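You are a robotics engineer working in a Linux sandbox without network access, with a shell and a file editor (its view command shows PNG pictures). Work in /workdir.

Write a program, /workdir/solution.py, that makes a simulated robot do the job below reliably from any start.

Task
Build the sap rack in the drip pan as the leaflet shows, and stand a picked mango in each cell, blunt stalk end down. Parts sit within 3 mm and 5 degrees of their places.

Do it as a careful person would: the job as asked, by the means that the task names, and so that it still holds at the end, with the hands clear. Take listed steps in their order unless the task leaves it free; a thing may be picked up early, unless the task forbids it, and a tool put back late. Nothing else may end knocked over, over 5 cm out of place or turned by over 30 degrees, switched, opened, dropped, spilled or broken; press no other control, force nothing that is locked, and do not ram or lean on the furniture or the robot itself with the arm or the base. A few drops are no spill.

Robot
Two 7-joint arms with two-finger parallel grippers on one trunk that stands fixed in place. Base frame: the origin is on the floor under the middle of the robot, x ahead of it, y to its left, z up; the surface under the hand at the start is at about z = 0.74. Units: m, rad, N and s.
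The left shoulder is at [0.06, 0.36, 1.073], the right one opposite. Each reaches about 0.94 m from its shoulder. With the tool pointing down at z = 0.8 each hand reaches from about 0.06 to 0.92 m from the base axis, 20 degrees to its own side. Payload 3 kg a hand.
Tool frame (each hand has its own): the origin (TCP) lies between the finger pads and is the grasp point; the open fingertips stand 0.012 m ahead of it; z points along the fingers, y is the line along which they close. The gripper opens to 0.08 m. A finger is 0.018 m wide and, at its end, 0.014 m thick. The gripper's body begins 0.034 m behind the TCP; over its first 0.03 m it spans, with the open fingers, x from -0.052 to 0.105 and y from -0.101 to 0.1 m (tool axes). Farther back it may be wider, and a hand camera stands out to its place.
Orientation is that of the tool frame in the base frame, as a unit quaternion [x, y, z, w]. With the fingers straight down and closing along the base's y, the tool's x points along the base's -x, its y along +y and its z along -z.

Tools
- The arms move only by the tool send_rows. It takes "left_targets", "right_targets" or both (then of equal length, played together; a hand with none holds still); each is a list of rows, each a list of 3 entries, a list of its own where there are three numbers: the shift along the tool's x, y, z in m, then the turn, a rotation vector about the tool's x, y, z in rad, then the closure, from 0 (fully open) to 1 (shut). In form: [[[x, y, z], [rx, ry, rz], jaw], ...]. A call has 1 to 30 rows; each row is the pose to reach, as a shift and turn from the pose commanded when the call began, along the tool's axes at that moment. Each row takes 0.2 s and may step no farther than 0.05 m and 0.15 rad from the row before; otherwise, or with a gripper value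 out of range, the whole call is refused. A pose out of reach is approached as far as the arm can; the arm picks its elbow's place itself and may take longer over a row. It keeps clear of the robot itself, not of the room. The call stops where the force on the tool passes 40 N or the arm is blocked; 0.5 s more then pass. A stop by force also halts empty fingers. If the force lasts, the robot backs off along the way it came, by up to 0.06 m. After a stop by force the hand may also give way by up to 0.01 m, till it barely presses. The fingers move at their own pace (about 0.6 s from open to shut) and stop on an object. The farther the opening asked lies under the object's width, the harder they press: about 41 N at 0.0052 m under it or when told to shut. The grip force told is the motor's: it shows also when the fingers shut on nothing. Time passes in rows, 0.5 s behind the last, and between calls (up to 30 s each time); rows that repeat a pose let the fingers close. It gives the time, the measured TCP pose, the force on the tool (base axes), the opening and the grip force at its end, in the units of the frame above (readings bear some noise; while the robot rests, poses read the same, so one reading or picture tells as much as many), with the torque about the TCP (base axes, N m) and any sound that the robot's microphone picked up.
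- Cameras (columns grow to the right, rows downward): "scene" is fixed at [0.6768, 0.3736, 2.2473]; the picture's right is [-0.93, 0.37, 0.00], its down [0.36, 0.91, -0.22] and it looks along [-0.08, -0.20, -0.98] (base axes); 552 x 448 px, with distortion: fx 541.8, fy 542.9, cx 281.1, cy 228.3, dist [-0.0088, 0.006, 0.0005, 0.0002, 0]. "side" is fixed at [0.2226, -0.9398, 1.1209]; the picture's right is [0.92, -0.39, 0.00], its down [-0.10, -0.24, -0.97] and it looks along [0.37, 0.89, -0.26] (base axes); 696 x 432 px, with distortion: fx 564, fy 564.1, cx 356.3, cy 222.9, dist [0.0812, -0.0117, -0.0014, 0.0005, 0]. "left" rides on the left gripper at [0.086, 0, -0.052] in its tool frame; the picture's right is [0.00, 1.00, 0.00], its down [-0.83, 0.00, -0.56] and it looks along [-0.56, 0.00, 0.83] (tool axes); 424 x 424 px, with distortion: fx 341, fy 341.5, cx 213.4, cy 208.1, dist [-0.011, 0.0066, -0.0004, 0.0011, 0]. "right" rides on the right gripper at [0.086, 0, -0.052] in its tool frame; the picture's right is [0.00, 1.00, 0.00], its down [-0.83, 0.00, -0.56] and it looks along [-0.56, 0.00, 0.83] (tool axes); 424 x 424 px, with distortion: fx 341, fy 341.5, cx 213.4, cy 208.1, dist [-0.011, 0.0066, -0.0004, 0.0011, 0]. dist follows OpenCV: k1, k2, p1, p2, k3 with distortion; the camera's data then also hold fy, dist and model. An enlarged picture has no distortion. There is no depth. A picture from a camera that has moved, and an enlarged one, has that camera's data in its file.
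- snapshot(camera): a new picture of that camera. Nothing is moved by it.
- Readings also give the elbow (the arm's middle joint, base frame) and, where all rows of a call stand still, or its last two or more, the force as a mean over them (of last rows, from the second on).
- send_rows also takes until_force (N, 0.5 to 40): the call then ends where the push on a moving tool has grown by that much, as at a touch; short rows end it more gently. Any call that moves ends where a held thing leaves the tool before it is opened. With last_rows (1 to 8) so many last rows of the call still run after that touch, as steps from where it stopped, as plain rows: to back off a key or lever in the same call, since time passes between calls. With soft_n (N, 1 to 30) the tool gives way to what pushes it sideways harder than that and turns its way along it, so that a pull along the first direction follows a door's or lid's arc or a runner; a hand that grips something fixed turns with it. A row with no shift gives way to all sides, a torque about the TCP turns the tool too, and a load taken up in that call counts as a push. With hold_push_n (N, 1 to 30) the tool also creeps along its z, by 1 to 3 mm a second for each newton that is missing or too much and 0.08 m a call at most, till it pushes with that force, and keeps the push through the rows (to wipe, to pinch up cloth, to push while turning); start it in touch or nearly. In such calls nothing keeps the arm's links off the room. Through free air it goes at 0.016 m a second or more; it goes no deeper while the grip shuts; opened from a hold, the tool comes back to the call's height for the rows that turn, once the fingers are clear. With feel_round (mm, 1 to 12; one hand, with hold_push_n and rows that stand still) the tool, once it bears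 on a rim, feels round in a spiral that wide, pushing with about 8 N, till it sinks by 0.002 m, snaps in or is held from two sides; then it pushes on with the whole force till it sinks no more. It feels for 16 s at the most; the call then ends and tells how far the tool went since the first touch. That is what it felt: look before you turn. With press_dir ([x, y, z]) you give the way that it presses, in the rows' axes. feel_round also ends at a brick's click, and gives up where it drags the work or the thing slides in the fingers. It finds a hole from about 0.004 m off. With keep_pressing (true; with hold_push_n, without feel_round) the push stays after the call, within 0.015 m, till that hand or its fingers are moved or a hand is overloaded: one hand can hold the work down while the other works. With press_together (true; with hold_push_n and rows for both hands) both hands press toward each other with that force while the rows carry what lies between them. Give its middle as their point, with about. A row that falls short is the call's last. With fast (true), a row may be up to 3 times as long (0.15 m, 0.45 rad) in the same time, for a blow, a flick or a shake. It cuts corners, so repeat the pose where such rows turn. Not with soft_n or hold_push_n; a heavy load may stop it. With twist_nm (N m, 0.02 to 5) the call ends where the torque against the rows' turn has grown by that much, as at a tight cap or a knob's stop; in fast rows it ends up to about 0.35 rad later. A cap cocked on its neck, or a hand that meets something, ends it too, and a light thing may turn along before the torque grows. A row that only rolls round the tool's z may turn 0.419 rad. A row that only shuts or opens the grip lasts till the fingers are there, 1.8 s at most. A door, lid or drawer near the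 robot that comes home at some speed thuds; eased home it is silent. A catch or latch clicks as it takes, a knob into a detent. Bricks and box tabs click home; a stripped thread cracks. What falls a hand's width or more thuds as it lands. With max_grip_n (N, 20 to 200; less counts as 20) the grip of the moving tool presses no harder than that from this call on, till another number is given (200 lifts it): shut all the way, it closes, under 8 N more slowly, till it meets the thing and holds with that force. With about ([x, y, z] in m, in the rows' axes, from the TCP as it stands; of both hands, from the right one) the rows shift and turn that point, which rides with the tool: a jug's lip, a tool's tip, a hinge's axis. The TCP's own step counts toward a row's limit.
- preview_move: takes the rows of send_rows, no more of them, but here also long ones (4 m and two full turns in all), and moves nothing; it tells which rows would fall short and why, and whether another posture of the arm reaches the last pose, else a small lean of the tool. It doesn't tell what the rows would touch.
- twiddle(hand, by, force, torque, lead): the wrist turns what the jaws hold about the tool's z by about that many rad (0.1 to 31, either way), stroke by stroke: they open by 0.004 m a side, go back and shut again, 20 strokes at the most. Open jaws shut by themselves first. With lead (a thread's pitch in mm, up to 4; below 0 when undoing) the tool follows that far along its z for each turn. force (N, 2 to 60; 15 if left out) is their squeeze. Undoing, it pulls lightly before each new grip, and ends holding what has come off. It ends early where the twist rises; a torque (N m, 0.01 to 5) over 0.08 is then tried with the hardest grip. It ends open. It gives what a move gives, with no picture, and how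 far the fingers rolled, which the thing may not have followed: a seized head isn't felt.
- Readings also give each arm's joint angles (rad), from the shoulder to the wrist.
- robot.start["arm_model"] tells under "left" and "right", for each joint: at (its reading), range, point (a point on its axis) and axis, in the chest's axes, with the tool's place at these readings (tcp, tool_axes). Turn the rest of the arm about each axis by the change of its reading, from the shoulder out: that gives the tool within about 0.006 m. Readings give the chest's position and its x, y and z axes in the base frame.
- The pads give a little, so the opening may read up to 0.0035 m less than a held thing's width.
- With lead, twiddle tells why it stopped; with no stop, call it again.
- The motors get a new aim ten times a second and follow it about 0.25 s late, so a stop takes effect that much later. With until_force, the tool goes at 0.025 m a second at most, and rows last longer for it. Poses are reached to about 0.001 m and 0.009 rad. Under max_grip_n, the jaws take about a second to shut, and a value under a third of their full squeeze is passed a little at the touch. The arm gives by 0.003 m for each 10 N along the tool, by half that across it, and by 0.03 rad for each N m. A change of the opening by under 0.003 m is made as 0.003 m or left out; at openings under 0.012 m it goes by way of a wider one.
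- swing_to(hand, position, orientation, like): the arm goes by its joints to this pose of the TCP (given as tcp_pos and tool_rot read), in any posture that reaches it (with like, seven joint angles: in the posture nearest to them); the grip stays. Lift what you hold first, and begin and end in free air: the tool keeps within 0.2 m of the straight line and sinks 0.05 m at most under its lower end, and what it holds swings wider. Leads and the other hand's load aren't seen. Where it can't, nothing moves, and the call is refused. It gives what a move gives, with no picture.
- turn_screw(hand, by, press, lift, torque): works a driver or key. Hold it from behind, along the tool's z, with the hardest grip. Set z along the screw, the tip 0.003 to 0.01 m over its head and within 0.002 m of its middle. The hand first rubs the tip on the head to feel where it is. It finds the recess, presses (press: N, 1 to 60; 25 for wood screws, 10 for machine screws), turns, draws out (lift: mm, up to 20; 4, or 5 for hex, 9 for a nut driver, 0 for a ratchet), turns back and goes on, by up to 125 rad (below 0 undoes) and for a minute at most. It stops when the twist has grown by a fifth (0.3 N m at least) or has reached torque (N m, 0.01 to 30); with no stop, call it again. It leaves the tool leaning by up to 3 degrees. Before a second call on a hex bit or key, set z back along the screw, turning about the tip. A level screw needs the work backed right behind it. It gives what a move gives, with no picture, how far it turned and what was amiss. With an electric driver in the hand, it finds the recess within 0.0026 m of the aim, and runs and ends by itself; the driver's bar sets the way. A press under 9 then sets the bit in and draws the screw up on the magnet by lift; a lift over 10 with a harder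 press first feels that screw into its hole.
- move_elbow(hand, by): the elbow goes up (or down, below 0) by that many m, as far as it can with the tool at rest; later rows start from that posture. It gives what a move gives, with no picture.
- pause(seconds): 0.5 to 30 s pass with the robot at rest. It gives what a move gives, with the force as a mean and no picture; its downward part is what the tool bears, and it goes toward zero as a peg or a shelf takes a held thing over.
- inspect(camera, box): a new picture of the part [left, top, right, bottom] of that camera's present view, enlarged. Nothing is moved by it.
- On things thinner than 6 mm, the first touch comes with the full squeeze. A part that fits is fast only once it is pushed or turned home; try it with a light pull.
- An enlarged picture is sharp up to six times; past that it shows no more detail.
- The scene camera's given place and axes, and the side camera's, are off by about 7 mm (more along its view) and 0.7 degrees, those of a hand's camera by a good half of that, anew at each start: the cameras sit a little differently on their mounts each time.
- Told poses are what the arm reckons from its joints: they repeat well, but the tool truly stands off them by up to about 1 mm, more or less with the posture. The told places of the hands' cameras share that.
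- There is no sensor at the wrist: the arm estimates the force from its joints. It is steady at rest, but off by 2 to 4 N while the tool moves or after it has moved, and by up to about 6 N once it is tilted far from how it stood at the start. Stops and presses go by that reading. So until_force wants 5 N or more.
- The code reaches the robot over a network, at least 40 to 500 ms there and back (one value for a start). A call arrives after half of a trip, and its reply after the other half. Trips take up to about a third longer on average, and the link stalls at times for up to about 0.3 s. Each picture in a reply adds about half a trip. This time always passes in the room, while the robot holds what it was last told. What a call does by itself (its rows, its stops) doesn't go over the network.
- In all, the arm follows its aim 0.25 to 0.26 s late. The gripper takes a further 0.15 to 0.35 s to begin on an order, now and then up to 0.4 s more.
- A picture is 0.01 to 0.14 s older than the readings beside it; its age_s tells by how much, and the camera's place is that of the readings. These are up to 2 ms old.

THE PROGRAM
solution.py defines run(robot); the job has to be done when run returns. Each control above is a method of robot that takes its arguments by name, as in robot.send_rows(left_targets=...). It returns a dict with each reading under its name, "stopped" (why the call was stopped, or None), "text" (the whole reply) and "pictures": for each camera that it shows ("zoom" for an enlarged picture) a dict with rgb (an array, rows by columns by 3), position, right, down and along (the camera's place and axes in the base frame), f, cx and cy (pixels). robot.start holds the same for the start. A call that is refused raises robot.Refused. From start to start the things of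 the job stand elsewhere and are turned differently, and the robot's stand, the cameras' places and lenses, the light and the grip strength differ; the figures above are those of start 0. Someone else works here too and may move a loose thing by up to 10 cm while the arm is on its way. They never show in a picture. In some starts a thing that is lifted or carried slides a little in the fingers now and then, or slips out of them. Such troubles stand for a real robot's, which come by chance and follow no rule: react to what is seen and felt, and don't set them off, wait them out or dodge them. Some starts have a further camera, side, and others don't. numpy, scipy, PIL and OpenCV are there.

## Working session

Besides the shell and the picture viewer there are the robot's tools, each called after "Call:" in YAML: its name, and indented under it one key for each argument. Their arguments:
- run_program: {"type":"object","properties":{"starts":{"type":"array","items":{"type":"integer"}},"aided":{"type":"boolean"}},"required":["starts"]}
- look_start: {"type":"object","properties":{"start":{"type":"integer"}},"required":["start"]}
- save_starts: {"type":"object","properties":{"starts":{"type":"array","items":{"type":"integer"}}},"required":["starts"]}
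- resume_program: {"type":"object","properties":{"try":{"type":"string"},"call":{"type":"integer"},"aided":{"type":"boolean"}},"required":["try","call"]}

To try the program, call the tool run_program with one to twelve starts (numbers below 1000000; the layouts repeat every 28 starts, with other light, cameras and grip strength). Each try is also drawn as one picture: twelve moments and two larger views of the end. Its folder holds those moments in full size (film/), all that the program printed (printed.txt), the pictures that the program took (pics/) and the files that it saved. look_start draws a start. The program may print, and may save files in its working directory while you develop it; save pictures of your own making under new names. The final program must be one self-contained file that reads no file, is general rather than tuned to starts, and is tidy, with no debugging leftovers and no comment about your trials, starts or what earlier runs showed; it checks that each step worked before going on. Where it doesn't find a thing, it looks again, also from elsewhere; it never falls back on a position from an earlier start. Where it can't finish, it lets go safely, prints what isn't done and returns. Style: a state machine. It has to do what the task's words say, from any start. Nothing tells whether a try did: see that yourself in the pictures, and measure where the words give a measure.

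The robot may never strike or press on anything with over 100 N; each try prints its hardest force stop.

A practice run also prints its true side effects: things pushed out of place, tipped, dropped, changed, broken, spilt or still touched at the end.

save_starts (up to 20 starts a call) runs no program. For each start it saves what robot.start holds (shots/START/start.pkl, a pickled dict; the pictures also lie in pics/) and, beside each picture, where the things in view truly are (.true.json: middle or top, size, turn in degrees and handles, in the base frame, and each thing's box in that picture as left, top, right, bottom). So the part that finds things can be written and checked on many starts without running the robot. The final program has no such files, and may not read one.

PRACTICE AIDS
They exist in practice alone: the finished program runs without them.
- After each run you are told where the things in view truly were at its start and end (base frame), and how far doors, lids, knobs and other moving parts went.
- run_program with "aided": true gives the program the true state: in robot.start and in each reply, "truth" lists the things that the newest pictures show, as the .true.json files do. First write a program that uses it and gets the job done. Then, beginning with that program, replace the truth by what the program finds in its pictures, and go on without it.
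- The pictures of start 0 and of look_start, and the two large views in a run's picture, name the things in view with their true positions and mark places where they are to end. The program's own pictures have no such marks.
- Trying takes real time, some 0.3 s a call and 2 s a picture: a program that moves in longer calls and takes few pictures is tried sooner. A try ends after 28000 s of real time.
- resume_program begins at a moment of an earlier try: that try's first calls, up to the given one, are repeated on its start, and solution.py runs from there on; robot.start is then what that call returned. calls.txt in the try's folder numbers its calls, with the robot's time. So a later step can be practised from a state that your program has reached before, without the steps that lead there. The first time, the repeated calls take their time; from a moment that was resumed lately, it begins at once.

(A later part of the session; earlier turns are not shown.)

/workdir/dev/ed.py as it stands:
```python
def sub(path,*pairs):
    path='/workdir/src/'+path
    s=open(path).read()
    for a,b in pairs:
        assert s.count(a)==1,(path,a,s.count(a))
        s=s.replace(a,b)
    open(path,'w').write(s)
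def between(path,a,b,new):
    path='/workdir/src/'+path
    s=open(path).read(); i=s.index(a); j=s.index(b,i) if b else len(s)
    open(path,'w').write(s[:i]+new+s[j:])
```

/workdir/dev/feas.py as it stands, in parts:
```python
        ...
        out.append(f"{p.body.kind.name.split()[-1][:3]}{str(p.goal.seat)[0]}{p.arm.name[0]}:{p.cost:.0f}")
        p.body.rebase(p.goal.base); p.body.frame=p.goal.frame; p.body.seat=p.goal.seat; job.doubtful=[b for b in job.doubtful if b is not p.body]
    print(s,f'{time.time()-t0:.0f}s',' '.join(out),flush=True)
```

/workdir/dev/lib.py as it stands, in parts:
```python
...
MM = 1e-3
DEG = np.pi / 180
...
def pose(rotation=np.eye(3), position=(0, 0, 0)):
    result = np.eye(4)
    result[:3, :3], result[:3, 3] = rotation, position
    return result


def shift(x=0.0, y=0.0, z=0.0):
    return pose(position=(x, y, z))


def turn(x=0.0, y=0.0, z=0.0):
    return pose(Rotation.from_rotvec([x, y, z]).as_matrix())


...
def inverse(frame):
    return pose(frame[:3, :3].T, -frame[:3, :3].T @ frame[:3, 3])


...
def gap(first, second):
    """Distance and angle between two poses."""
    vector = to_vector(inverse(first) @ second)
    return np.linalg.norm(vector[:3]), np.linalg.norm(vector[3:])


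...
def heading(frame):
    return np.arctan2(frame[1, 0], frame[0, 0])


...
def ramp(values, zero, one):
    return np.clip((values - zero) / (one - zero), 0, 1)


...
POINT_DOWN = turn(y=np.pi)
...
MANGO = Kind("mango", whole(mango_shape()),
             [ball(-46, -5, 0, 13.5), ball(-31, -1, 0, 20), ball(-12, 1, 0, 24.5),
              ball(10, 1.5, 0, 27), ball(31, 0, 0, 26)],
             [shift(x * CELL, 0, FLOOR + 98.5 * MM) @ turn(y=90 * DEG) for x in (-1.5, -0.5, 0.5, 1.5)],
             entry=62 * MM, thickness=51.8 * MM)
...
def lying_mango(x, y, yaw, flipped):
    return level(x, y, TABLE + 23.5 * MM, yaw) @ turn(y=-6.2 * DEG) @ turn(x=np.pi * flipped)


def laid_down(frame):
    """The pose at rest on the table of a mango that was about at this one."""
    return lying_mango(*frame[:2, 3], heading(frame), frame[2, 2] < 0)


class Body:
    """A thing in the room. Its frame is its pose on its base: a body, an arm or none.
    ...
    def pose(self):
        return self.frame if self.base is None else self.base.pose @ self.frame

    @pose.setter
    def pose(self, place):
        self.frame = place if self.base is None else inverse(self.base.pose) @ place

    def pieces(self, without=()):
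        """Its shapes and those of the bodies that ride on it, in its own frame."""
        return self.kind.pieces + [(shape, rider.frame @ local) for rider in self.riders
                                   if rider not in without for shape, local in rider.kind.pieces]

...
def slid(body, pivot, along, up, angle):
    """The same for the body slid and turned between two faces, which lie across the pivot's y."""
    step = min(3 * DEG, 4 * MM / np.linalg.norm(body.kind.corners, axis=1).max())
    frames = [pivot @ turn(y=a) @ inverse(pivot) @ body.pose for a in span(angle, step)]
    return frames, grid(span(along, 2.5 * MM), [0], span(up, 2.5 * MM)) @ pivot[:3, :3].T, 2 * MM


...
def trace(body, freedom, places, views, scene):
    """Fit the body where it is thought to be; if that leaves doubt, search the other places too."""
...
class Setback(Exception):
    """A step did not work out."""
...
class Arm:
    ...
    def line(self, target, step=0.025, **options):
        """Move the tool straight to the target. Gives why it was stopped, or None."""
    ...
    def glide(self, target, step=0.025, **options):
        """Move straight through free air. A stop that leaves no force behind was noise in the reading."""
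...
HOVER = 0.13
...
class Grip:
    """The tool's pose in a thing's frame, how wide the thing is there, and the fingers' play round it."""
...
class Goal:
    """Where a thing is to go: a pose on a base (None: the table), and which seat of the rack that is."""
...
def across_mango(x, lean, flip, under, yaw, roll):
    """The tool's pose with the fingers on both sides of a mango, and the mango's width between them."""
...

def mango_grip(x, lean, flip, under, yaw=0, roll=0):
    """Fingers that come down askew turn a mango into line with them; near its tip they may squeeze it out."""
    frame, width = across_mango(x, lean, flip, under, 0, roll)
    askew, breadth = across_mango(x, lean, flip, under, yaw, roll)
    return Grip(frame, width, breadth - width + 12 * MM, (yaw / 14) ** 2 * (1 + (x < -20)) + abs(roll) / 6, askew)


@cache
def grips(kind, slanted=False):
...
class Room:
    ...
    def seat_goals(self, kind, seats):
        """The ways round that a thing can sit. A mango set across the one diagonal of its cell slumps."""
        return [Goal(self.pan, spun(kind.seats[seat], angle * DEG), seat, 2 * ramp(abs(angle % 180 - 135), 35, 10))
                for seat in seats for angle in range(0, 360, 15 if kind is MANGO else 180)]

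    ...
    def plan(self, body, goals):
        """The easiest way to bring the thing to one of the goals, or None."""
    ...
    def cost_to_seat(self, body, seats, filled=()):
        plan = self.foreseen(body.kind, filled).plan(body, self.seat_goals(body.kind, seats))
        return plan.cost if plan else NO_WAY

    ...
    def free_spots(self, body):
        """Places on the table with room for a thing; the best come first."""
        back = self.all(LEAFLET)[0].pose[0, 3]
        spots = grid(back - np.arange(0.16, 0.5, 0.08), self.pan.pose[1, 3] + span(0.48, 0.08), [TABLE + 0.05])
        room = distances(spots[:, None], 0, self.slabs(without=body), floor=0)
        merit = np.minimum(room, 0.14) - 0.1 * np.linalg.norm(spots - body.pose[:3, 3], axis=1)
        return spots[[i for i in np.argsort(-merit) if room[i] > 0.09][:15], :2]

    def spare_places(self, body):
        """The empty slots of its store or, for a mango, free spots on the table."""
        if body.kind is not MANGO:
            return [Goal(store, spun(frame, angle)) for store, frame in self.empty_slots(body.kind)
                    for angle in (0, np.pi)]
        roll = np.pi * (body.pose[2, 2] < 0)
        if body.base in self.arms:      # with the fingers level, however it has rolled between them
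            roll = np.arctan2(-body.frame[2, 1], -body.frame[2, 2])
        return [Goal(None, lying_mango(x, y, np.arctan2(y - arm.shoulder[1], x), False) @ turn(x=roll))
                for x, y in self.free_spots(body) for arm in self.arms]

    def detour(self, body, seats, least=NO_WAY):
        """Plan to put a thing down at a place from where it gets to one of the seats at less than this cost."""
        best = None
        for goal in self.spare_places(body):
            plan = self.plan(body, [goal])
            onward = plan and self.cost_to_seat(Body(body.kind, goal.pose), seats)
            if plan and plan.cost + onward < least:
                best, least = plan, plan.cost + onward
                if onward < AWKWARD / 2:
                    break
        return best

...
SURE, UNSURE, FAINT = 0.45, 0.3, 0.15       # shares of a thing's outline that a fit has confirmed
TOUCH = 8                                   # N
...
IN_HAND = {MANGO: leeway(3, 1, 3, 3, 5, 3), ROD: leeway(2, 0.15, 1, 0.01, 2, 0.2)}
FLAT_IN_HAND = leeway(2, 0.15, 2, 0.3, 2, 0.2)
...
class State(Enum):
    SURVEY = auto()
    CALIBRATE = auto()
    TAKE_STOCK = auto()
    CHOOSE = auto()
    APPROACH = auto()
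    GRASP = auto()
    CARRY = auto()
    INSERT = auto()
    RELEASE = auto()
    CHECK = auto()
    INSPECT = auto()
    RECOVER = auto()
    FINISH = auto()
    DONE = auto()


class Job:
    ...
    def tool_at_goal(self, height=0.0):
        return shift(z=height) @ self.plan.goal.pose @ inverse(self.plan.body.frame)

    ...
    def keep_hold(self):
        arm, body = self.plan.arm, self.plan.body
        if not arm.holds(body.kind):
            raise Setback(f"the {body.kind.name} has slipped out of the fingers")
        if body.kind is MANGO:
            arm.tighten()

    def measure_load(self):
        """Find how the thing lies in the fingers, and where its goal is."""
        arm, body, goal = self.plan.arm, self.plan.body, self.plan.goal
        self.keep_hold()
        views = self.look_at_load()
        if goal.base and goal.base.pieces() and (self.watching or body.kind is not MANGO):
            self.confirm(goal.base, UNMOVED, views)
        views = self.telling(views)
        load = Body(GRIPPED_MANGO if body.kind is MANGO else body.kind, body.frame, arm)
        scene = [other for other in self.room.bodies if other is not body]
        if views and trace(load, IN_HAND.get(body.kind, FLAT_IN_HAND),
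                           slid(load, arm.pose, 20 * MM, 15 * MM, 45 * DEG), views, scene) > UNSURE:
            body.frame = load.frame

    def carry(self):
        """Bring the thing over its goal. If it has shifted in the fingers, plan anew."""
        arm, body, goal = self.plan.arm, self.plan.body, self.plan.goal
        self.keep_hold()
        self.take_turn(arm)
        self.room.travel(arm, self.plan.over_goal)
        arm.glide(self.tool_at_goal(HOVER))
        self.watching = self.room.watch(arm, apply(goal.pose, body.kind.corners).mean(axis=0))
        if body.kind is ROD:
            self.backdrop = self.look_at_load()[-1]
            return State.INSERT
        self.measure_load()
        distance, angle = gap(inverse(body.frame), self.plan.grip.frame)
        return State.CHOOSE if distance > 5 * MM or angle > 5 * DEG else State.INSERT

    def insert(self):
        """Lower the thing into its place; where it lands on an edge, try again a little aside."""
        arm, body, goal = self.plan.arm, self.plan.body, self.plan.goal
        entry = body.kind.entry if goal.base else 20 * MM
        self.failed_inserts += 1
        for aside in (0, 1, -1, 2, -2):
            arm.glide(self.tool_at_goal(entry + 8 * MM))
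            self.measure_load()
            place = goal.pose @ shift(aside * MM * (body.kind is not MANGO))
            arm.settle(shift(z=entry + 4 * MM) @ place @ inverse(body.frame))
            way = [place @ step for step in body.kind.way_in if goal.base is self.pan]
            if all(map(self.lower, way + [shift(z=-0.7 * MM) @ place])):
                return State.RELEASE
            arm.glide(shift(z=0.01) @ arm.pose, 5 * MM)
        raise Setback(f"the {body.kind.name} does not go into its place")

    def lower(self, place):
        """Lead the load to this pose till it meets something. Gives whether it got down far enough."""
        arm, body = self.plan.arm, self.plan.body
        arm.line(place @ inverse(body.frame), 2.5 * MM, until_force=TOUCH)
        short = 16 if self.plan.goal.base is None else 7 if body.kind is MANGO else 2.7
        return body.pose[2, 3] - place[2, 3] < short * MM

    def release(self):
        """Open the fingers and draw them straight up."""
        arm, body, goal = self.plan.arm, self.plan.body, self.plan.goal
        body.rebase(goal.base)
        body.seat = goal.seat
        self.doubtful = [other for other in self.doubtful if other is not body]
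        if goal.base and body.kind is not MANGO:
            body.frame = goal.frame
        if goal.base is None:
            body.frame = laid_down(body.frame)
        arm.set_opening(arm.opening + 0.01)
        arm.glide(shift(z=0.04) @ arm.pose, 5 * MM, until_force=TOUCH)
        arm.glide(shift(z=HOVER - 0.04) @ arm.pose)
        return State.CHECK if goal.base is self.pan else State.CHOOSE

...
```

View /tmp/a.png

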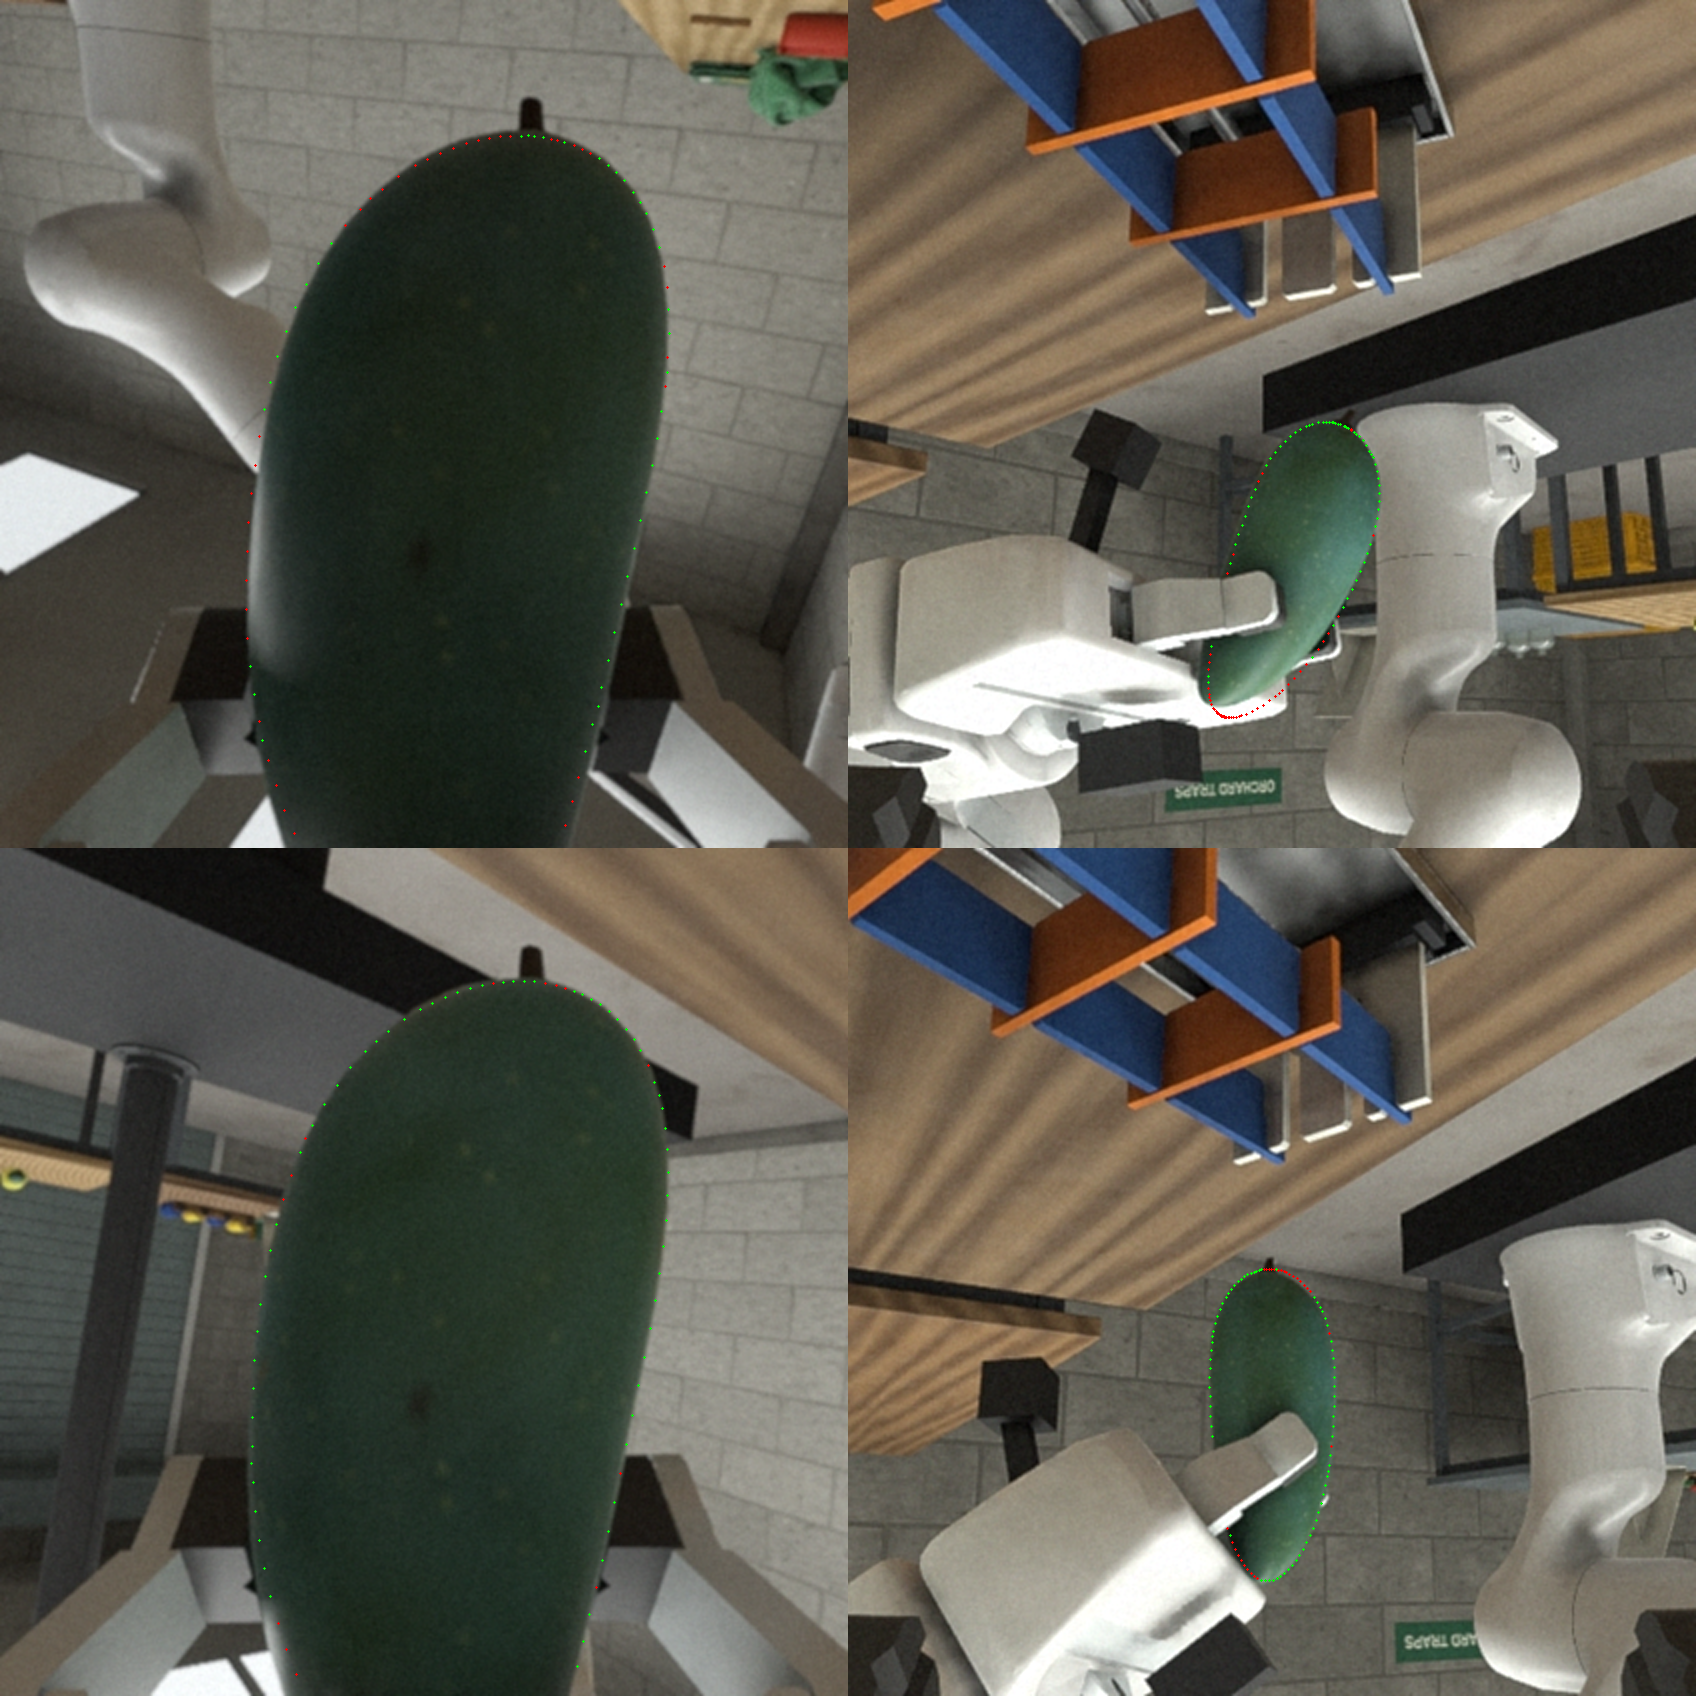

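```bash
cd /workdir/dev; python3 - <<'E'
from ed import *
between('e_room.py','def mango_grip(','@cache','''def mango_grip(x, lean, flip, under, yaw=0, roll=0):
    """Fingers that come down askew turn a mango half way into line. Taken near its tip, it swings or slides."""
    frame, width = across_mango(x, lean, flip, under, yaw / 2, roll)
    askew, breadth = across_mango(x, lean, flip, under, yaw, roll)
    return Grip(frame, width, breadth - width + 12 * MM, (x / 15) ** 4 / 2 + (yaw / 14) ** 2 + abs(roll) / 6, askew)


''')
between('e_room.py','        roll = np.pi * (body.pose','    def detour(','''        attitude = turn(x=np.pi * (body.pose[2, 2] < 0))
        if body.base in self.arms:      # the hand stays upright, however the mango has turned in it
            tool = inverse(body.frame)
            lean = np.clip(np.arcsin(tool[0, 2]), -20 * DEG, 20 * DEG)
            attitude = shift(tool[0, 3]) @ turn(y=-lean) @ POINT_DOWN @ turn(z=np.pi * (tool[0, 0] > 0)) @ body.frame
        return [Goal(None, lying_mango(x, y, np.arctan2(y - arm.shoulder[1], x), False) @ attitude)
                for x, y in self.free_spots(body) for arm in self.arms]

''')
sub('e_room.py',
("2 * ramp(abs(angle % 180 - 135), 35, 10))","5 * ramp(abs(angle % 180 - 135), 48, 10))"),
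("""            onward = plan and self.cost_to_seat(Body(body.kind, goal.pose), seats)""",
"""            onward = plan and self.cost_to_seat(Body(body.kind, goal.resting), seats)"""),
("""        return self.frame if self.base is None else self.base.pose @ self.frame


@dataclass
class Plan""","""        return self.frame if self.base is None else self.base.pose @ self.frame

    @property
    def resting(self):
        \"\"\"The thing's pose once it has been let go.\"\"\"
        return self.pose if self.base else lying_mango(*self.frame[:2, 3], heading(self.frame), self.frame[2, 2] < 0)


@dataclass
class Plan"""))
sub('b_shapes.py',('''def laid_down(frame):
    """The pose at rest on the table of a mango that was about at this one."""
    return lying_mango(*frame[:2, 3], heading(frame), frame[2, 2] < 0)


''',''))
sub('f_job.py',
("    INSERT = auto()\n","    INSERT = auto()\n    LAY_DOWN = auto()\n"),
("        if goal.base and goal.base.pieces() and (self.watching","        if goal.base.pieces() and (self.watching"),
("""        if views and trace(load, IN_HAND.get(body.kind, FLAT_IN_HAND),
                           slid(load, arm.pose, 20 * MM, 15 * MM, 45 * DEG), views, scene) > UNSURE:
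""","""        places = slid(load, arm.pose, 20 * MM, 15 * MM, (81 if body.kind is MANGO else 45) * DEG)
        if views and trace(load, IN_HAND.get(body.kind, FLAT_IN_HAND), places, views, scene) > UNSURE:
"""),
("""        arm.glide(self.tool_at_goal(HOVER))
""","""        arm.glide(self.tool_at_goal(HOVER))
        if goal.base is None:
            return State.LAY_DOWN
"""),
("        entry = body.kind.entry if goal.base else 20 * MM\n","        entry = body.kind.entry\n"),
("""        short = 16 if self.plan.goal.base is None else 7 if body.kind is MANGO else 2.7
        return body.pose[2, 3] - place[2, 3] < short * MM
""","""        return body.pose[2, 3] - place[2, 3] < (7 if body.kind is MANGO else 2.7) * MM

    def lay_down(self):
        \"\"\"Lower a mango onto the table. If it hangs tilted, the table turns it back between the fingers.\"\"\"
        arm, tool = self.plan.arm, self.tool_at_goal()
        self.keep_hold()
        arm.line(shift(z=-2 * MM) @ tool, 5 * MM, until_force=TOUCH)
        if gap(arm.pose, tool)[0] > 16 * MM:
            raise Setback("the mango does not come to lie on the table")
        return State.RELEASE
"""),
("""        if goal.base and body.kind is not MANGO:
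            body.frame = goal.frame
        if goal.base is None:
            body.frame = laid_down(body.frame)
""","""        if goal.seat is None or body.kind is not MANGO:
            body.pose = goal.resting
"""))
E
cd ..; ./build.sh debug; grep -n "laid_down" src/*.py dev/*.py | grep -v lib.py;  sed -i 's/p.body.frame=p.goal.frame;/p.body.pose=p.goal.resting;/' dev/feas.py; (python3 dev/feas.py 6 19 1 3 5 7 9 11 13 15 > /tmp/f1 & python3 dev/feas.py 0 2 4 8 10 12 14 16 17 18 > /tmp/f2; wait); cat /tmp/f1 /tmp/f2 | sed 's/ pla[01][lr]:[0-3]//g; s/ rod[01][lr]:[0-3]//g; s/ rai[01][lr]:[0-3]//g; s/ div[012][lr]:[0-3]//g'
```

```text
6 93s manNl:13 man0l:3 man1r:7 manNr:1 man2r:5 man3r:3
19 26s manNl:1 man0l:3 man1r:3 man2r:4 man3r:4
1 21s divNr:2 man0r:5 man1r:6 man2r:5 man3r:3
3 41s pla0r:5 pla1r:7 man3l:2 man2r:3 man1l:2 man0r:2
5 40s man3l:4 man2r:5 manNr:0 man1r:3 man0l:5
7 33s man0l:2 man1r:5 man2r:5 man3r:5
9 32s man3l:2 man2r:3 man1r:3 man0r:2
11 36s man3r:4 man2r:4 man1l:2 man0r:6
13 39s manNl:3 man3r:3 man2r:5 man1r:3 man0l:4
15 94s manNl:3 man3r:6 man2r:4 man1l:6 manNr:1 man0r:5
0 36s manNr:1 man3r:3 man2r:4 man1l:2 man0r:3
2 65s manNl:1 man0r:7 man1r:7 man2l:2 man3l:3
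4 36s man3r:2 man2r:3 man1r:3 man0r:2
8 30s manNl:5 man0r:5 man1l:4 man2r:4 man3r:2
10 29s man0l:7 man1r:4 man2r:3 man3r:3
12 27s man0l:3 man1r:4 man2r:4 man3r:3
14 36s man0l:2 man1r:5 man2r:5 man3l:4
16 28s man0l:2 man1r:4 man2r:3 man3r:4
17 34s man0l:4 man1r:5 man2r:5 man3r:4
18 45s manNl:3 man0l:2 man1r:3 man2l:4 man3r:2
```

Call:
run_program:
  starts: [47,118,61,71,66,58]
  aided: true

```text
start 47: the program ran to its end; ended at 898 s after 620 calls; force stops 0; side effects: none; picture: runs/030_start47/film.png
truly, at the start (base frame, m): drip pan middle [0.609, 0.08, 0.753], turned -100.0 degrees; end plate middle [0.639, -0.294, 0.795], turned -2.0 degrees; end plate middle [0.637, -0.336, 0.795], turned -2.0 degrees; cell divider middle [0.644, -0.168, 0.766], turned -2.0 degrees; cell divider middle [0.642, -0.21, 0.766], turned -2.0 degrees; cell divider middle [0.64, -0.252, 0.766], turned -2.0 degrees; bearer rod middle [0.694, 0.425, 0.761], turned -99.0 degrees; side rail middle [0.777, 0.412, 0.766], turned -99.0 degrees; bearer rod middle [0.735, 0.419, 0.761], turned -99.0 degrees; side rail middle [0.819, 0.405, 0.766], turned -99.0 degrees; picked mango middle [0.788, -0.101, 0.763], turned -20.0 degrees; picked mango middle [0.814, -0.193, 0.763], turned 0.0 degrees; picked mango middle [0.933, -0.298, 0.763], turned 34.0 degrees; picked mango middle [0.758, 0.144, 0.763], turned -89.0 degrees; rail rest middle [0.757, 0.415, 0.751], turned -99.0 degrees; plate stand middle [0.64, -0.252, 0.75], turned -92.0 degrees
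truly, at the end (base frame, m): drip pan middle [0.609, 0.08, 0.753], turned -100.0 degrees; end plate middle [0.587, -0.056, 0.792], turned -10.0 degrees; end plate middle [0.633, 0.216, 0.792], turned 170.0 degrees; cell divider middle [0.621, 0.148, 0.821], turned 171.0 degrees; cell divider middle [0.61, 0.08, 0.821], turned 170.0 degrees; cell divider middle [0.598, 0.012, 0.822], turned 171.0 degrees; bearer rod middle [0.627, 0.077, 0.784], turned -100.0 degrees; side rail middle [0.644, 0.074, 0.822], turned -100.0 degrees; bearer rod middle [0.592, 0.083, 0.784], turned -100.0 degrees; side rail middle [0.575, 0.086, 0.821], turned -100.0 degrees; picked mango middle [0.597, -0.024, 0.842], turned 153.0 degrees; picked mango middle [0.607, 0.047, 0.839], turned -97.0 degrees; picked mango middle [0.621, 0.113, 0.839], turned 176.0 degrees; picked mango middle [0.621, 0.182, 0.841], turned -5.0 degrees
The rack is built and the mangoes stand in it.

start 118: the program ran to its end; ended at 1133 s after 676 calls; force stops 0; side effects: none; picture: runs/030_start118/film.png
truly, at the start (base frame, m): drip pan middle [0.63, 0.054, 0.753], turned 157.0 degrees; end plate middle [0.663, -0.258, 0.795], turned 1.0 degrees; end plate middle [0.664, -0.3, 0.795], turned 1.0 degrees; cell divider middle [0.659, -0.132, 0.766], turned 1.0 degrees; cell divider middle [0.66, -0.174, 0.766], turned 1.0 degrees; cell divider middle [0.662, -0.216, 0.766], turned 1.0 degrees; bearer rod middle [0.724, 0.407, 0.761], turned -72.0 degrees; side rail middle [0.804, 0.433, 0.766], turned -72.0 degrees; bearer rod middle [0.764, 0.42, 0.761], turned -72.0 degrees; side rail middle [0.844, 0.447, 0.766], turned -72.0 degrees; picked mango middle [0.808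, -0.169, 0.763], turned -8.0 degrees; picked mango middle [0.853, -0.261, 0.763], turned 4.0 degrees; picked mango middle [0.811, -0.378, 0.763], turned -24.0 degrees; picked mango middle [0.885, 0.062, 0.763], turned -94.0 degrees; plate stand middle [0.662, -0.216, 0.75], turned -89.0 degrees; rail rest middle [0.784, 0.427, 0.751], turned -72.0 degrees
truly, at the end (base frame, m): drip pan middle [0.63, 0.054, 0.753], turned 157.0 degrees; end plate middle [0.504, 0.109, 0.792], turned 67.0 degrees; end plate middle [0.757, -0.001, 0.792], turned 67.0 degrees; cell divider middle [0.568, 0.082, 0.821], turned -113.0 degrees; cell divider middle [0.63, 0.054, 0.822], turned 67.0 degrees; cell divider middle [0.694, 0.027, 0.821], turned 67.0 degrees; bearer rod middle [0.638, 0.07, 0.784], turned -23.0 degrees; side rail middle [0.644, 0.086, 0.821], turned -23.0 degrees; bearer rod middle [0.623, 0.038, 0.784], turned -23.0 degrees; side rail middle [0.617, 0.023, 0.821], turned -24.0 degrees; picked mango middle [0.54, 0.093, 0.837], turned 151.0 degrees; picked mango middle [0.726, 0.022, 0.838], turned -80.0 degrees; picked mango middle [0.657, 0.042, 0.837], turned -10.0 degrees; picked mango middle [0.599, 0.071, 0.839], turned -15.0 degrees
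grasp: a thing has slipped out of the fingers
The rack is built and the mangoes stand in it.

start 61: the program ran to its end; ended at 1975 s after 937 calls; force stops 0; side effects: none; picture: runs/030_start61/film.png
truly, at the start (base frame, m): drip pan middle [0.454, 0.05, 0.753], turned -174.0 degrees; end plate middle [0.443, -0.221, 0.795], turned 34.0 degrees; end plate middle [0.466, -0.256, 0.795], turned 34.0 degrees; cell divider middle [0.373, -0.116, 0.766], turned 34.0 degrees; cell divider middle [0.396, -0.151, 0.766], turned 34.0 degrees; cell divider middle [0.42, -0.186, 0.766], turned 34.0 degrees; bearer rod middle [0.495, 0.362, 0.761], turned -78.0 degrees; side rail middle [0.577, 0.378, 0.766], turned -78.0 degrees; bearer rod middle [0.536, 0.37, 0.761], turned -78.0 degrees; side rail middle [0.619, 0.387, 0.766], turned -78.0 degrees; picked mango middle [0.605, -0.111, 0.763], turned -13.0 degrees; picked mango middle [0.701, -0.221, 0.763], turned 8.0 degrees; picked mango middle [0.622, -0.321, 0.763], turned 5.0 degrees; picked mango middle [0.725, 0.044, 0.763], turned -64.0 degrees; rail rest middle [0.557, 0.374, 0.751], turned -78.0 degrees; plate stand middle [0.42, -0.186, 0.75], turned -56.0 degrees
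truly, at the end (base frame, m): drip pan middle [0.454, 0.05, 0.753], turned -174.0 degrees; end plate middle [0.591, 0.064, 0.792], turned 96.0 degrees; end plate middle [0.316, 0.034, 0.792], turned 96.0 degrees; cell divider middle [0.385, 0.042, 0.822], turned 96.0 degrees; cell divider middle [0.454, 0.049, 0.822], turned 96.0 degrees; cell divider middle [0.522, 0.057, 0.822], turned -84.0 degrees; bearer rod middle [0.455, 0.031, 0.784], turned -174.0 degrees; side rail middle [0.45, 0.084, 0.821], turned 6.0 degrees; bearer rod middle [0.452, 0.066, 0.784], turned -174.0 degrees; side rail middle [0.458, 0.015, 0.822], turned -174.0 degrees; picked mango middle [0.349, 0.033, 0.841], turned 91.0 degrees; picked mango middle [0.487, 0.059, 0.839], turned -86.0 degrees; picked mango middle [0.415, 0.047, 0.839], turned 30.0 degrees; picked mango middle [0.56, 0.065, 0.841], turned -149.0 degrees
grasp: a thing has slipped out of the fingers
grasp: the right hand did not get to its goal: stopped in row 2 (right hand): the force on the tool changed by as much as was asked; the commanded pose now lies on the row's line, as far along as the tool got
grasp: the right hand did not get to its goal: stopped in row 2 (right hand): the force on the tool changed by as much as was asked; the commanded pose now lies on the row's line, as far along as the tool got
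grasp: the left hand did not get to its goal: stopped in row 3 (left hand): the force on the tool changed by as much as was asked; the commanded pose now lies on the row's line, as far along as the tool got
choose: one end plate is missing
grasp: the right hand did not get to its goal: stopped in row 2 (right hand): the force on the tool changed by as much as was asked; the commanded pose now lies on the row's line, as far along as the tool got
grasp: the left hand did not get to its goal: stopped in row 3 (left hand): the force on the tool changed by as much as was asked; the commanded pose now lies on the row's line, as far along as the tool got
grasp: the right hand did not get to its goal: stopped in row 2 (right hand): the force on the tool changed by as much as was asked; the commanded pose now lies on the row's line, as far along as the tool got
The rack is built and the mangoes stand in it.

start 71: the program ran to its end; ended at 911 s after 599 calls; force stops 0; side effects: none; picture: runs/030_start71/film.png
truly, at the start (base frame, m): drip pan middle [0.57, 0.044, 0.753], turned 156.0 degrees; end plate middle [0.617, -0.297, 0.795], turned 25.0 degrees; end plate middle [0.635, -0.335, 0.795], turned 25.0 degrees; cell divider middle [0.564, -0.183, 0.766], turned 25.0 degrees; cell divider middle [0.582, -0.221, 0.766], turned 25.0 degrees; cell divider middle [0.6, -0.259, 0.766], turned 25.0 degrees; bearer rod middle [0.705, 0.336, 0.761], turned -75.0 degrees; side rail middle [0.787, 0.359, 0.766], turned -75.0 degrees; bearer rod middle [0.746, 0.347, 0.761], turned -75.0 degrees; side rail middle [0.827, 0.37, 0.766], turned -75.0 degrees; picked mango middle [0.8, -0.192, 0.763], turned -29.0 degrees; picked mango middle [0.82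, -0.305, 0.763], turned 0.0 degrees; picked mango middle [0.883, -0.413, 0.763], turned 25.0 degrees; picked mango middle [0.831, 0.019, 0.763], turned -80.0 degrees; plate stand middle [0.6, -0.259, 0.75], turned -65.0 degrees; rail rest middle [0.766, 0.353, 0.751], turned -75.0 degrees
truly, at the end (base frame, m): drip pan middle [0.57, 0.044, 0.753], turned 156.0 degrees; end plate middle [0.444, 0.101, 0.792], turned 66.0 degrees; end plate middle [0.696, -0.013, 0.792], turned 66.0 degrees; cell divider middle [0.507, 0.072, 0.822], turned 66.0 degrees; cell divider middle [0.633, 0.016, 0.822], turned 66.0 degrees; cell divider middle [0.57, 0.044, 0.822], turned 66.0 degrees; bearer rod middle [0.577, 0.06, 0.784], turned -24.0 degrees; side rail middle [0.584, 0.076, 0.822], turned -24.0 degrees; bearer rod middle [0.563, 0.028, 0.784], turned -24.0 degrees; side rail middle [0.556, 0.012, 0.821], turned -24.0 degrees; picked mango middle [0.471, 0.083, 0.841], turned 27.0 degrees; picked mango middle [0.67, 0.005, 0.841], turned -111.0 degrees; picked mango middle [0.54, 0.06, 0.84], turned 109.0 degrees; picked mango middle [0.603, 0.032, 0.839], turned 39.0 degrees
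The rack is built and the mangoes stand in it.

start 66: the program ran to its end; ended at 1138 s after 725 calls; force stops 0; side effects: none; picture: runs/030_start66/film.png
truly, at the start (base frame, m): drip pan middle [0.51, 0.015, 0.753], turned -38.0 degrees; end plate middle [0.543, -0.372, 0.795], turned 12.0 degrees; end plate middle [0.552, -0.413, 0.795], turned 12.0 degrees; cell divider middle [0.517, -0.248, 0.766], turned 12.0 degrees; cell divider middle [0.525, -0.289, 0.766], turned 12.0 degrees; cell divider middle [0.534, -0.331, 0.766], turned 12.0 degrees; bearer rod middle [0.624, 0.33, 0.761], turned -72.0 degrees; side rail middle [0.704, 0.356, 0.766], turned -72.0 degrees; bearer rod middle [0.664, 0.343, 0.761], turned -72.0 degrees; side rail middle [0.744, 0.369, 0.766], turned -72.0 degrees; picked mango middle [0.714, -0.228, 0.763], turned 16.0 degrees; picked mango middle [0.717, -0.325, 0.763], turned 1.0 degrees; picked mango middle [0.699, -0.465, 0.763], turned 23.0 degrees; picked mango middle [0.758, -0.02, 0.763], turned -52.0 degrees; rail rest middle [0.684, 0.349, 0.751], turned -72.0 degrees; plate stand middle [0.534, -0.331, 0.75], turned -78.0 degrees
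truly, at the end (base frame, m): drip pan middle [0.51, 0.015, 0.753], turned -38.0 degrees; end plate middle [0.402, 0.101, 0.792], turned 52.0 degrees; end plate middle [0.618, -0.071, 0.792], turned 52.0 degrees; cell divider middle [0.51, 0.015, 0.821], turned 52.0 degrees; cell divider middle [0.581, -0.276, 0.755], turned 12.0 degrees; cell divider middle [0.565, -0.028, 0.821], turned 52.0 degrees; bearer rod middle [0.52, 0.029, 0.784], turned -38.0 degrees; side rail middle [0.489, -0.012, 0.821], turned 142.0 degrees; bearer rod middle [0.5, 0.002, 0.784], turned -38.0 degrees; side rail middle [0.532, 0.042, 0.821], turned -38.0 degrees; picked mango middle [0.714, -0.228, 0.763], turned 16.0 degrees; picked mango middle [0.717, -0.325, 0.763], turned 1.0 degrees; picked mango middle [0.699, -0.465, 0.763], turned 23.0 degrees; picked mango middle [0.734, 0.096, 0.763], turned 33.0 degrees
grasp: a thing has slipped out of the fingers
grasp: a thing has slipped out of the fingers
choose: one cell divider is missing
choose: one cell divider is missing
choose: one cell divider is missing
choose: one cell divider is missing
choose: one cell divider is missing
choose: one cell divider is missing
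choose: one cell divider is missing
choose: one cell divider is missing
choose: one cell divider is missing
choose: one cell divider is missing
choose: one cell divider is missing
Not seen in place: cell divider, mango, mango, mango, mango.

start 58: the program ran to its end; ended at 969 s after 625 calls; force stops 0; side effects: none; picture: runs/030_start58/film.png
truly, at the start (base frame, m): drip pan middle [0.496, 0.1, 0.753], turned -13.0 degrees; end plate middle [0.457, -0.175, 0.795], turned -5.0 degrees; end plate middle [0.453, -0.217, 0.795], turned -5.0 degrees; cell divider middle [0.469, -0.05, 0.766], turned -5.0 degrees; cell divider middle [0.465, -0.091, 0.766], turned -5.0 degrees; cell divider middle [0.461, -0.133, 0.766], turned -5.0 degrees; bearer rod middle [0.596, 0.447, 0.761], turned -105.0 degrees; side rail middle [0.678, 0.425, 0.766], turned -105.0 degrees; bearer rod middle [0.637, 0.436, 0.761], turned -105.0 degrees; side rail middle [0.718, 0.414, 0.766], turned -105.0 degrees; picked mango middle [0.622, -0.168, 0.763], turned -9.0 degrees; picked mango middle [0.785, -0.269, 0.763], turned 12.0 degrees; picked mango middle [0.558, -0.324, 0.763], turned 10.0 degrees; picked mango middle [0.74, 0.088, 0.763], turned -86.0 degrees; rail rest middle [0.657, 0.43, 0.751], turned -105.0 degrees; plate stand middle [0.461, -0.133, 0.75], turned -95.0 degrees
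truly, at the end (base frame, m): drip pan middle [0.496, 0.1, 0.753], turned -13.0 degrees; end plate middle [0.361, 0.131, 0.792], turned 77.0 degrees; end plate middle [0.63, 0.068, 0.792], turned 77.0 degrees; cell divider middle [0.563, 0.084, 0.821], turned 77.0 degrees; cell divider middle [0.496, 0.1, 0.821], turned 77.0 degrees; cell divider middle [0.428, 0.116, 0.821], turned 76.0 degrees; bearer rod middle [0.501, 0.116, 0.784], turned -13.0 degrees; side rail middle [0.504, 0.133, 0.821], turned -13.0 degrees; bearer rod middle [0.492, 0.082, 0.784], turned -13.0 degrees; side rail middle [0.487, 0.066, 0.821], turned -13.0 degrees; picked mango middle [0.53, 0.094, 0.84], turned 51.0 degrees; picked mango middle [0.389, 0.127, 0.839], turned -3.0 degrees; picked mango middle [0.597, 0.078, 0.839], turned 16.0 degrees; picked mango middle [0.463, 0.11, 0.84], turned 57.0 degrees
The rack is built and the mangoes stand in it.
```

```bash
cd /workdir; python3 dev/rp.py 030 | cut -c1-1100
```

```text
030_start47 manNl(-20,0,up,az144) ~lay pla0r pla1r rod0l rod1l ~ins rai0l rai1l div0r div1r ~ins div2r man3l(10,-15,un,az90) {f186 man 0.40 0,0,0,-1,-1,-1} {f187 man 0.39 0,0,-0,-1,-1,-1} {f188 man 0.40 0,0,0,-1,-1,-1} L4 man2r(48,-15,un,az-45) {f198 man 0.92 2,0,-3,-3,1,0} L2 man1r(26,-19,un,az-45) L3 man0r(10,-15,un,az-75) L5 T:t92 h123,t88 h121,t92 h121,t90 h122

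030_start58 manNl(-20,0,up,az156) ~lay pla0r pla1r ~ins rod0l rod1l rai0l rai1l div0l {f156 div 0.15 -0,-0,-6,0,1,-0} {f157 div 0.99 1,-0,-4,-0,-1,-0} div0l {f162 div 0.99 0,0,-4,0,0,0} div1l div2r man3r(38,-15,un,az-45) ref[444] L3 man2l(26,-15,un,az-45) L1 man1l(26,-15,un,az-45) L2 manNr(-20,0,up,az34) ~lay man0l(26,-15,un,az-45) L3 T:t89 h119,t84 h126,t88 h119,t89 h119

030_start61 pla0r ~ins pla1l <[102] lost send_rows [ 443. -220.  859.] > !![102] a thing has slipped out of the fingers!! pla1r ~gra ~gra ~gra !![140] the right hand did not get to its goal: stopped in row 2 (r!! pla1r ~gra ~gra ~gra !![179] the right hand did not get to its goal: stopped in row 2 (r!! pla1l ~gra ~gra ~gra !![220] the left hand did not get to its goal: stopped in row 3 (le!! !![245] one end plate is missing!! pla1r ~gra ~gra ~gra !![284] the right hand did not get to its goal: stopped in row 2 (r!! pla1l ~gra ~gra ~gra !![323] the left hand did not get to its goal: stopped in row 3 (le!! pla1r ~gra ~gra ~gra !![361] the right hand did not get to its goal: stopped in row 2 (r!! pla1l rod0l {f486 rod 0.63 3,0,-0,-0,0,0} rod1l rai0l ~ins rai1l div0l div1l div2r man0r(5,-19,up,az-90) L7 man1r(26,-15,un,az135) {f574 man 0.86 2,0,-2,-0,6,2} man1r(32,-17,un,az135) L4 manNr(-20,0,up,az50) ~lay manNr(0,0,un,az43) man2r(48,-15,un,az135) {f602 man 0.36 -1,-0,-0,1,-0,-0} {f603 man 0.35 -0,-0,0,1,0,-0} {f604 man 0.43 2,0,4,0,6,-0} L3 man3r(48,-19,un,az90) {f614 man 0.89 3,0,-3,1,

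030_start66 manNl(0,0,up,az122) pla0r pla1r ~ins rod0l rod1l rai0l <[240] lost send_rows [703. 355. 877.] > !![240] a thing has slipped out of the fingers!! rai0l rai1l div0r div1r <[397] lost send_rows [ 524. -290.  897.] > !![397] a thing has slipped out of the fingers!! div1l !![467] one cell divider is missing!! !![494] one cell divider is missing!! !![518] one cell divider is missing!! !![544] one cell divider is missing!! !![570] one cell divider is missing!! !![594] one cell divider is missing!! !![620] one cell divider is missing!! !![646] one cell divider is missing!! !![670] one cell divider is missing!! !![696] one cell divider is missing!! !![722] one cell divider is missing!! T:t6 h62,t6 h62,t6 h62,t6 h62

030_start71 pla0r pla1r ref[106] ref[107] ref[108] rod0l rod1l rai0l rai1l div0r ~ins div1r ~ins div2r man3r(20,-15,up,az105) L6 man2r(48,-15,un,az-45) {f188 man 0.70 3,1,-3,0,1,2} L2 man1l(48,-15,un,az-45) {f202 man 0.81 2,0,-3,-2,0,0} L1 manNr(0,0,un,az43) ~lay man0r(48,-19,un,az-90) {f220 man 0.81 2,0,-3,1,0,-1} L1 T:t95 h125,t90 h122,t90 h120,t89 h119

030_start118 manNl(35,-16,un,az119) manNl(34,-15,un,az119) ref[62] pla0r pla1r ~ins rod0l rod1l rai0l rai1l div0r div1r <[362] lost send_rows [ 658. -131.  872.] > !![362] a thing has slipped out of the fingers!! div1l div2l man3r(10,-15,un,az180) L6 man2l(26,-15,un,az-45) L1 manNr(0,0,up,az108) ~lay man1l(48,-19,un,az-30) L3 man0r(26,-19,un,az-150) L11 T:t91 h125,t79 h129,t85 h127,t88 h121
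```

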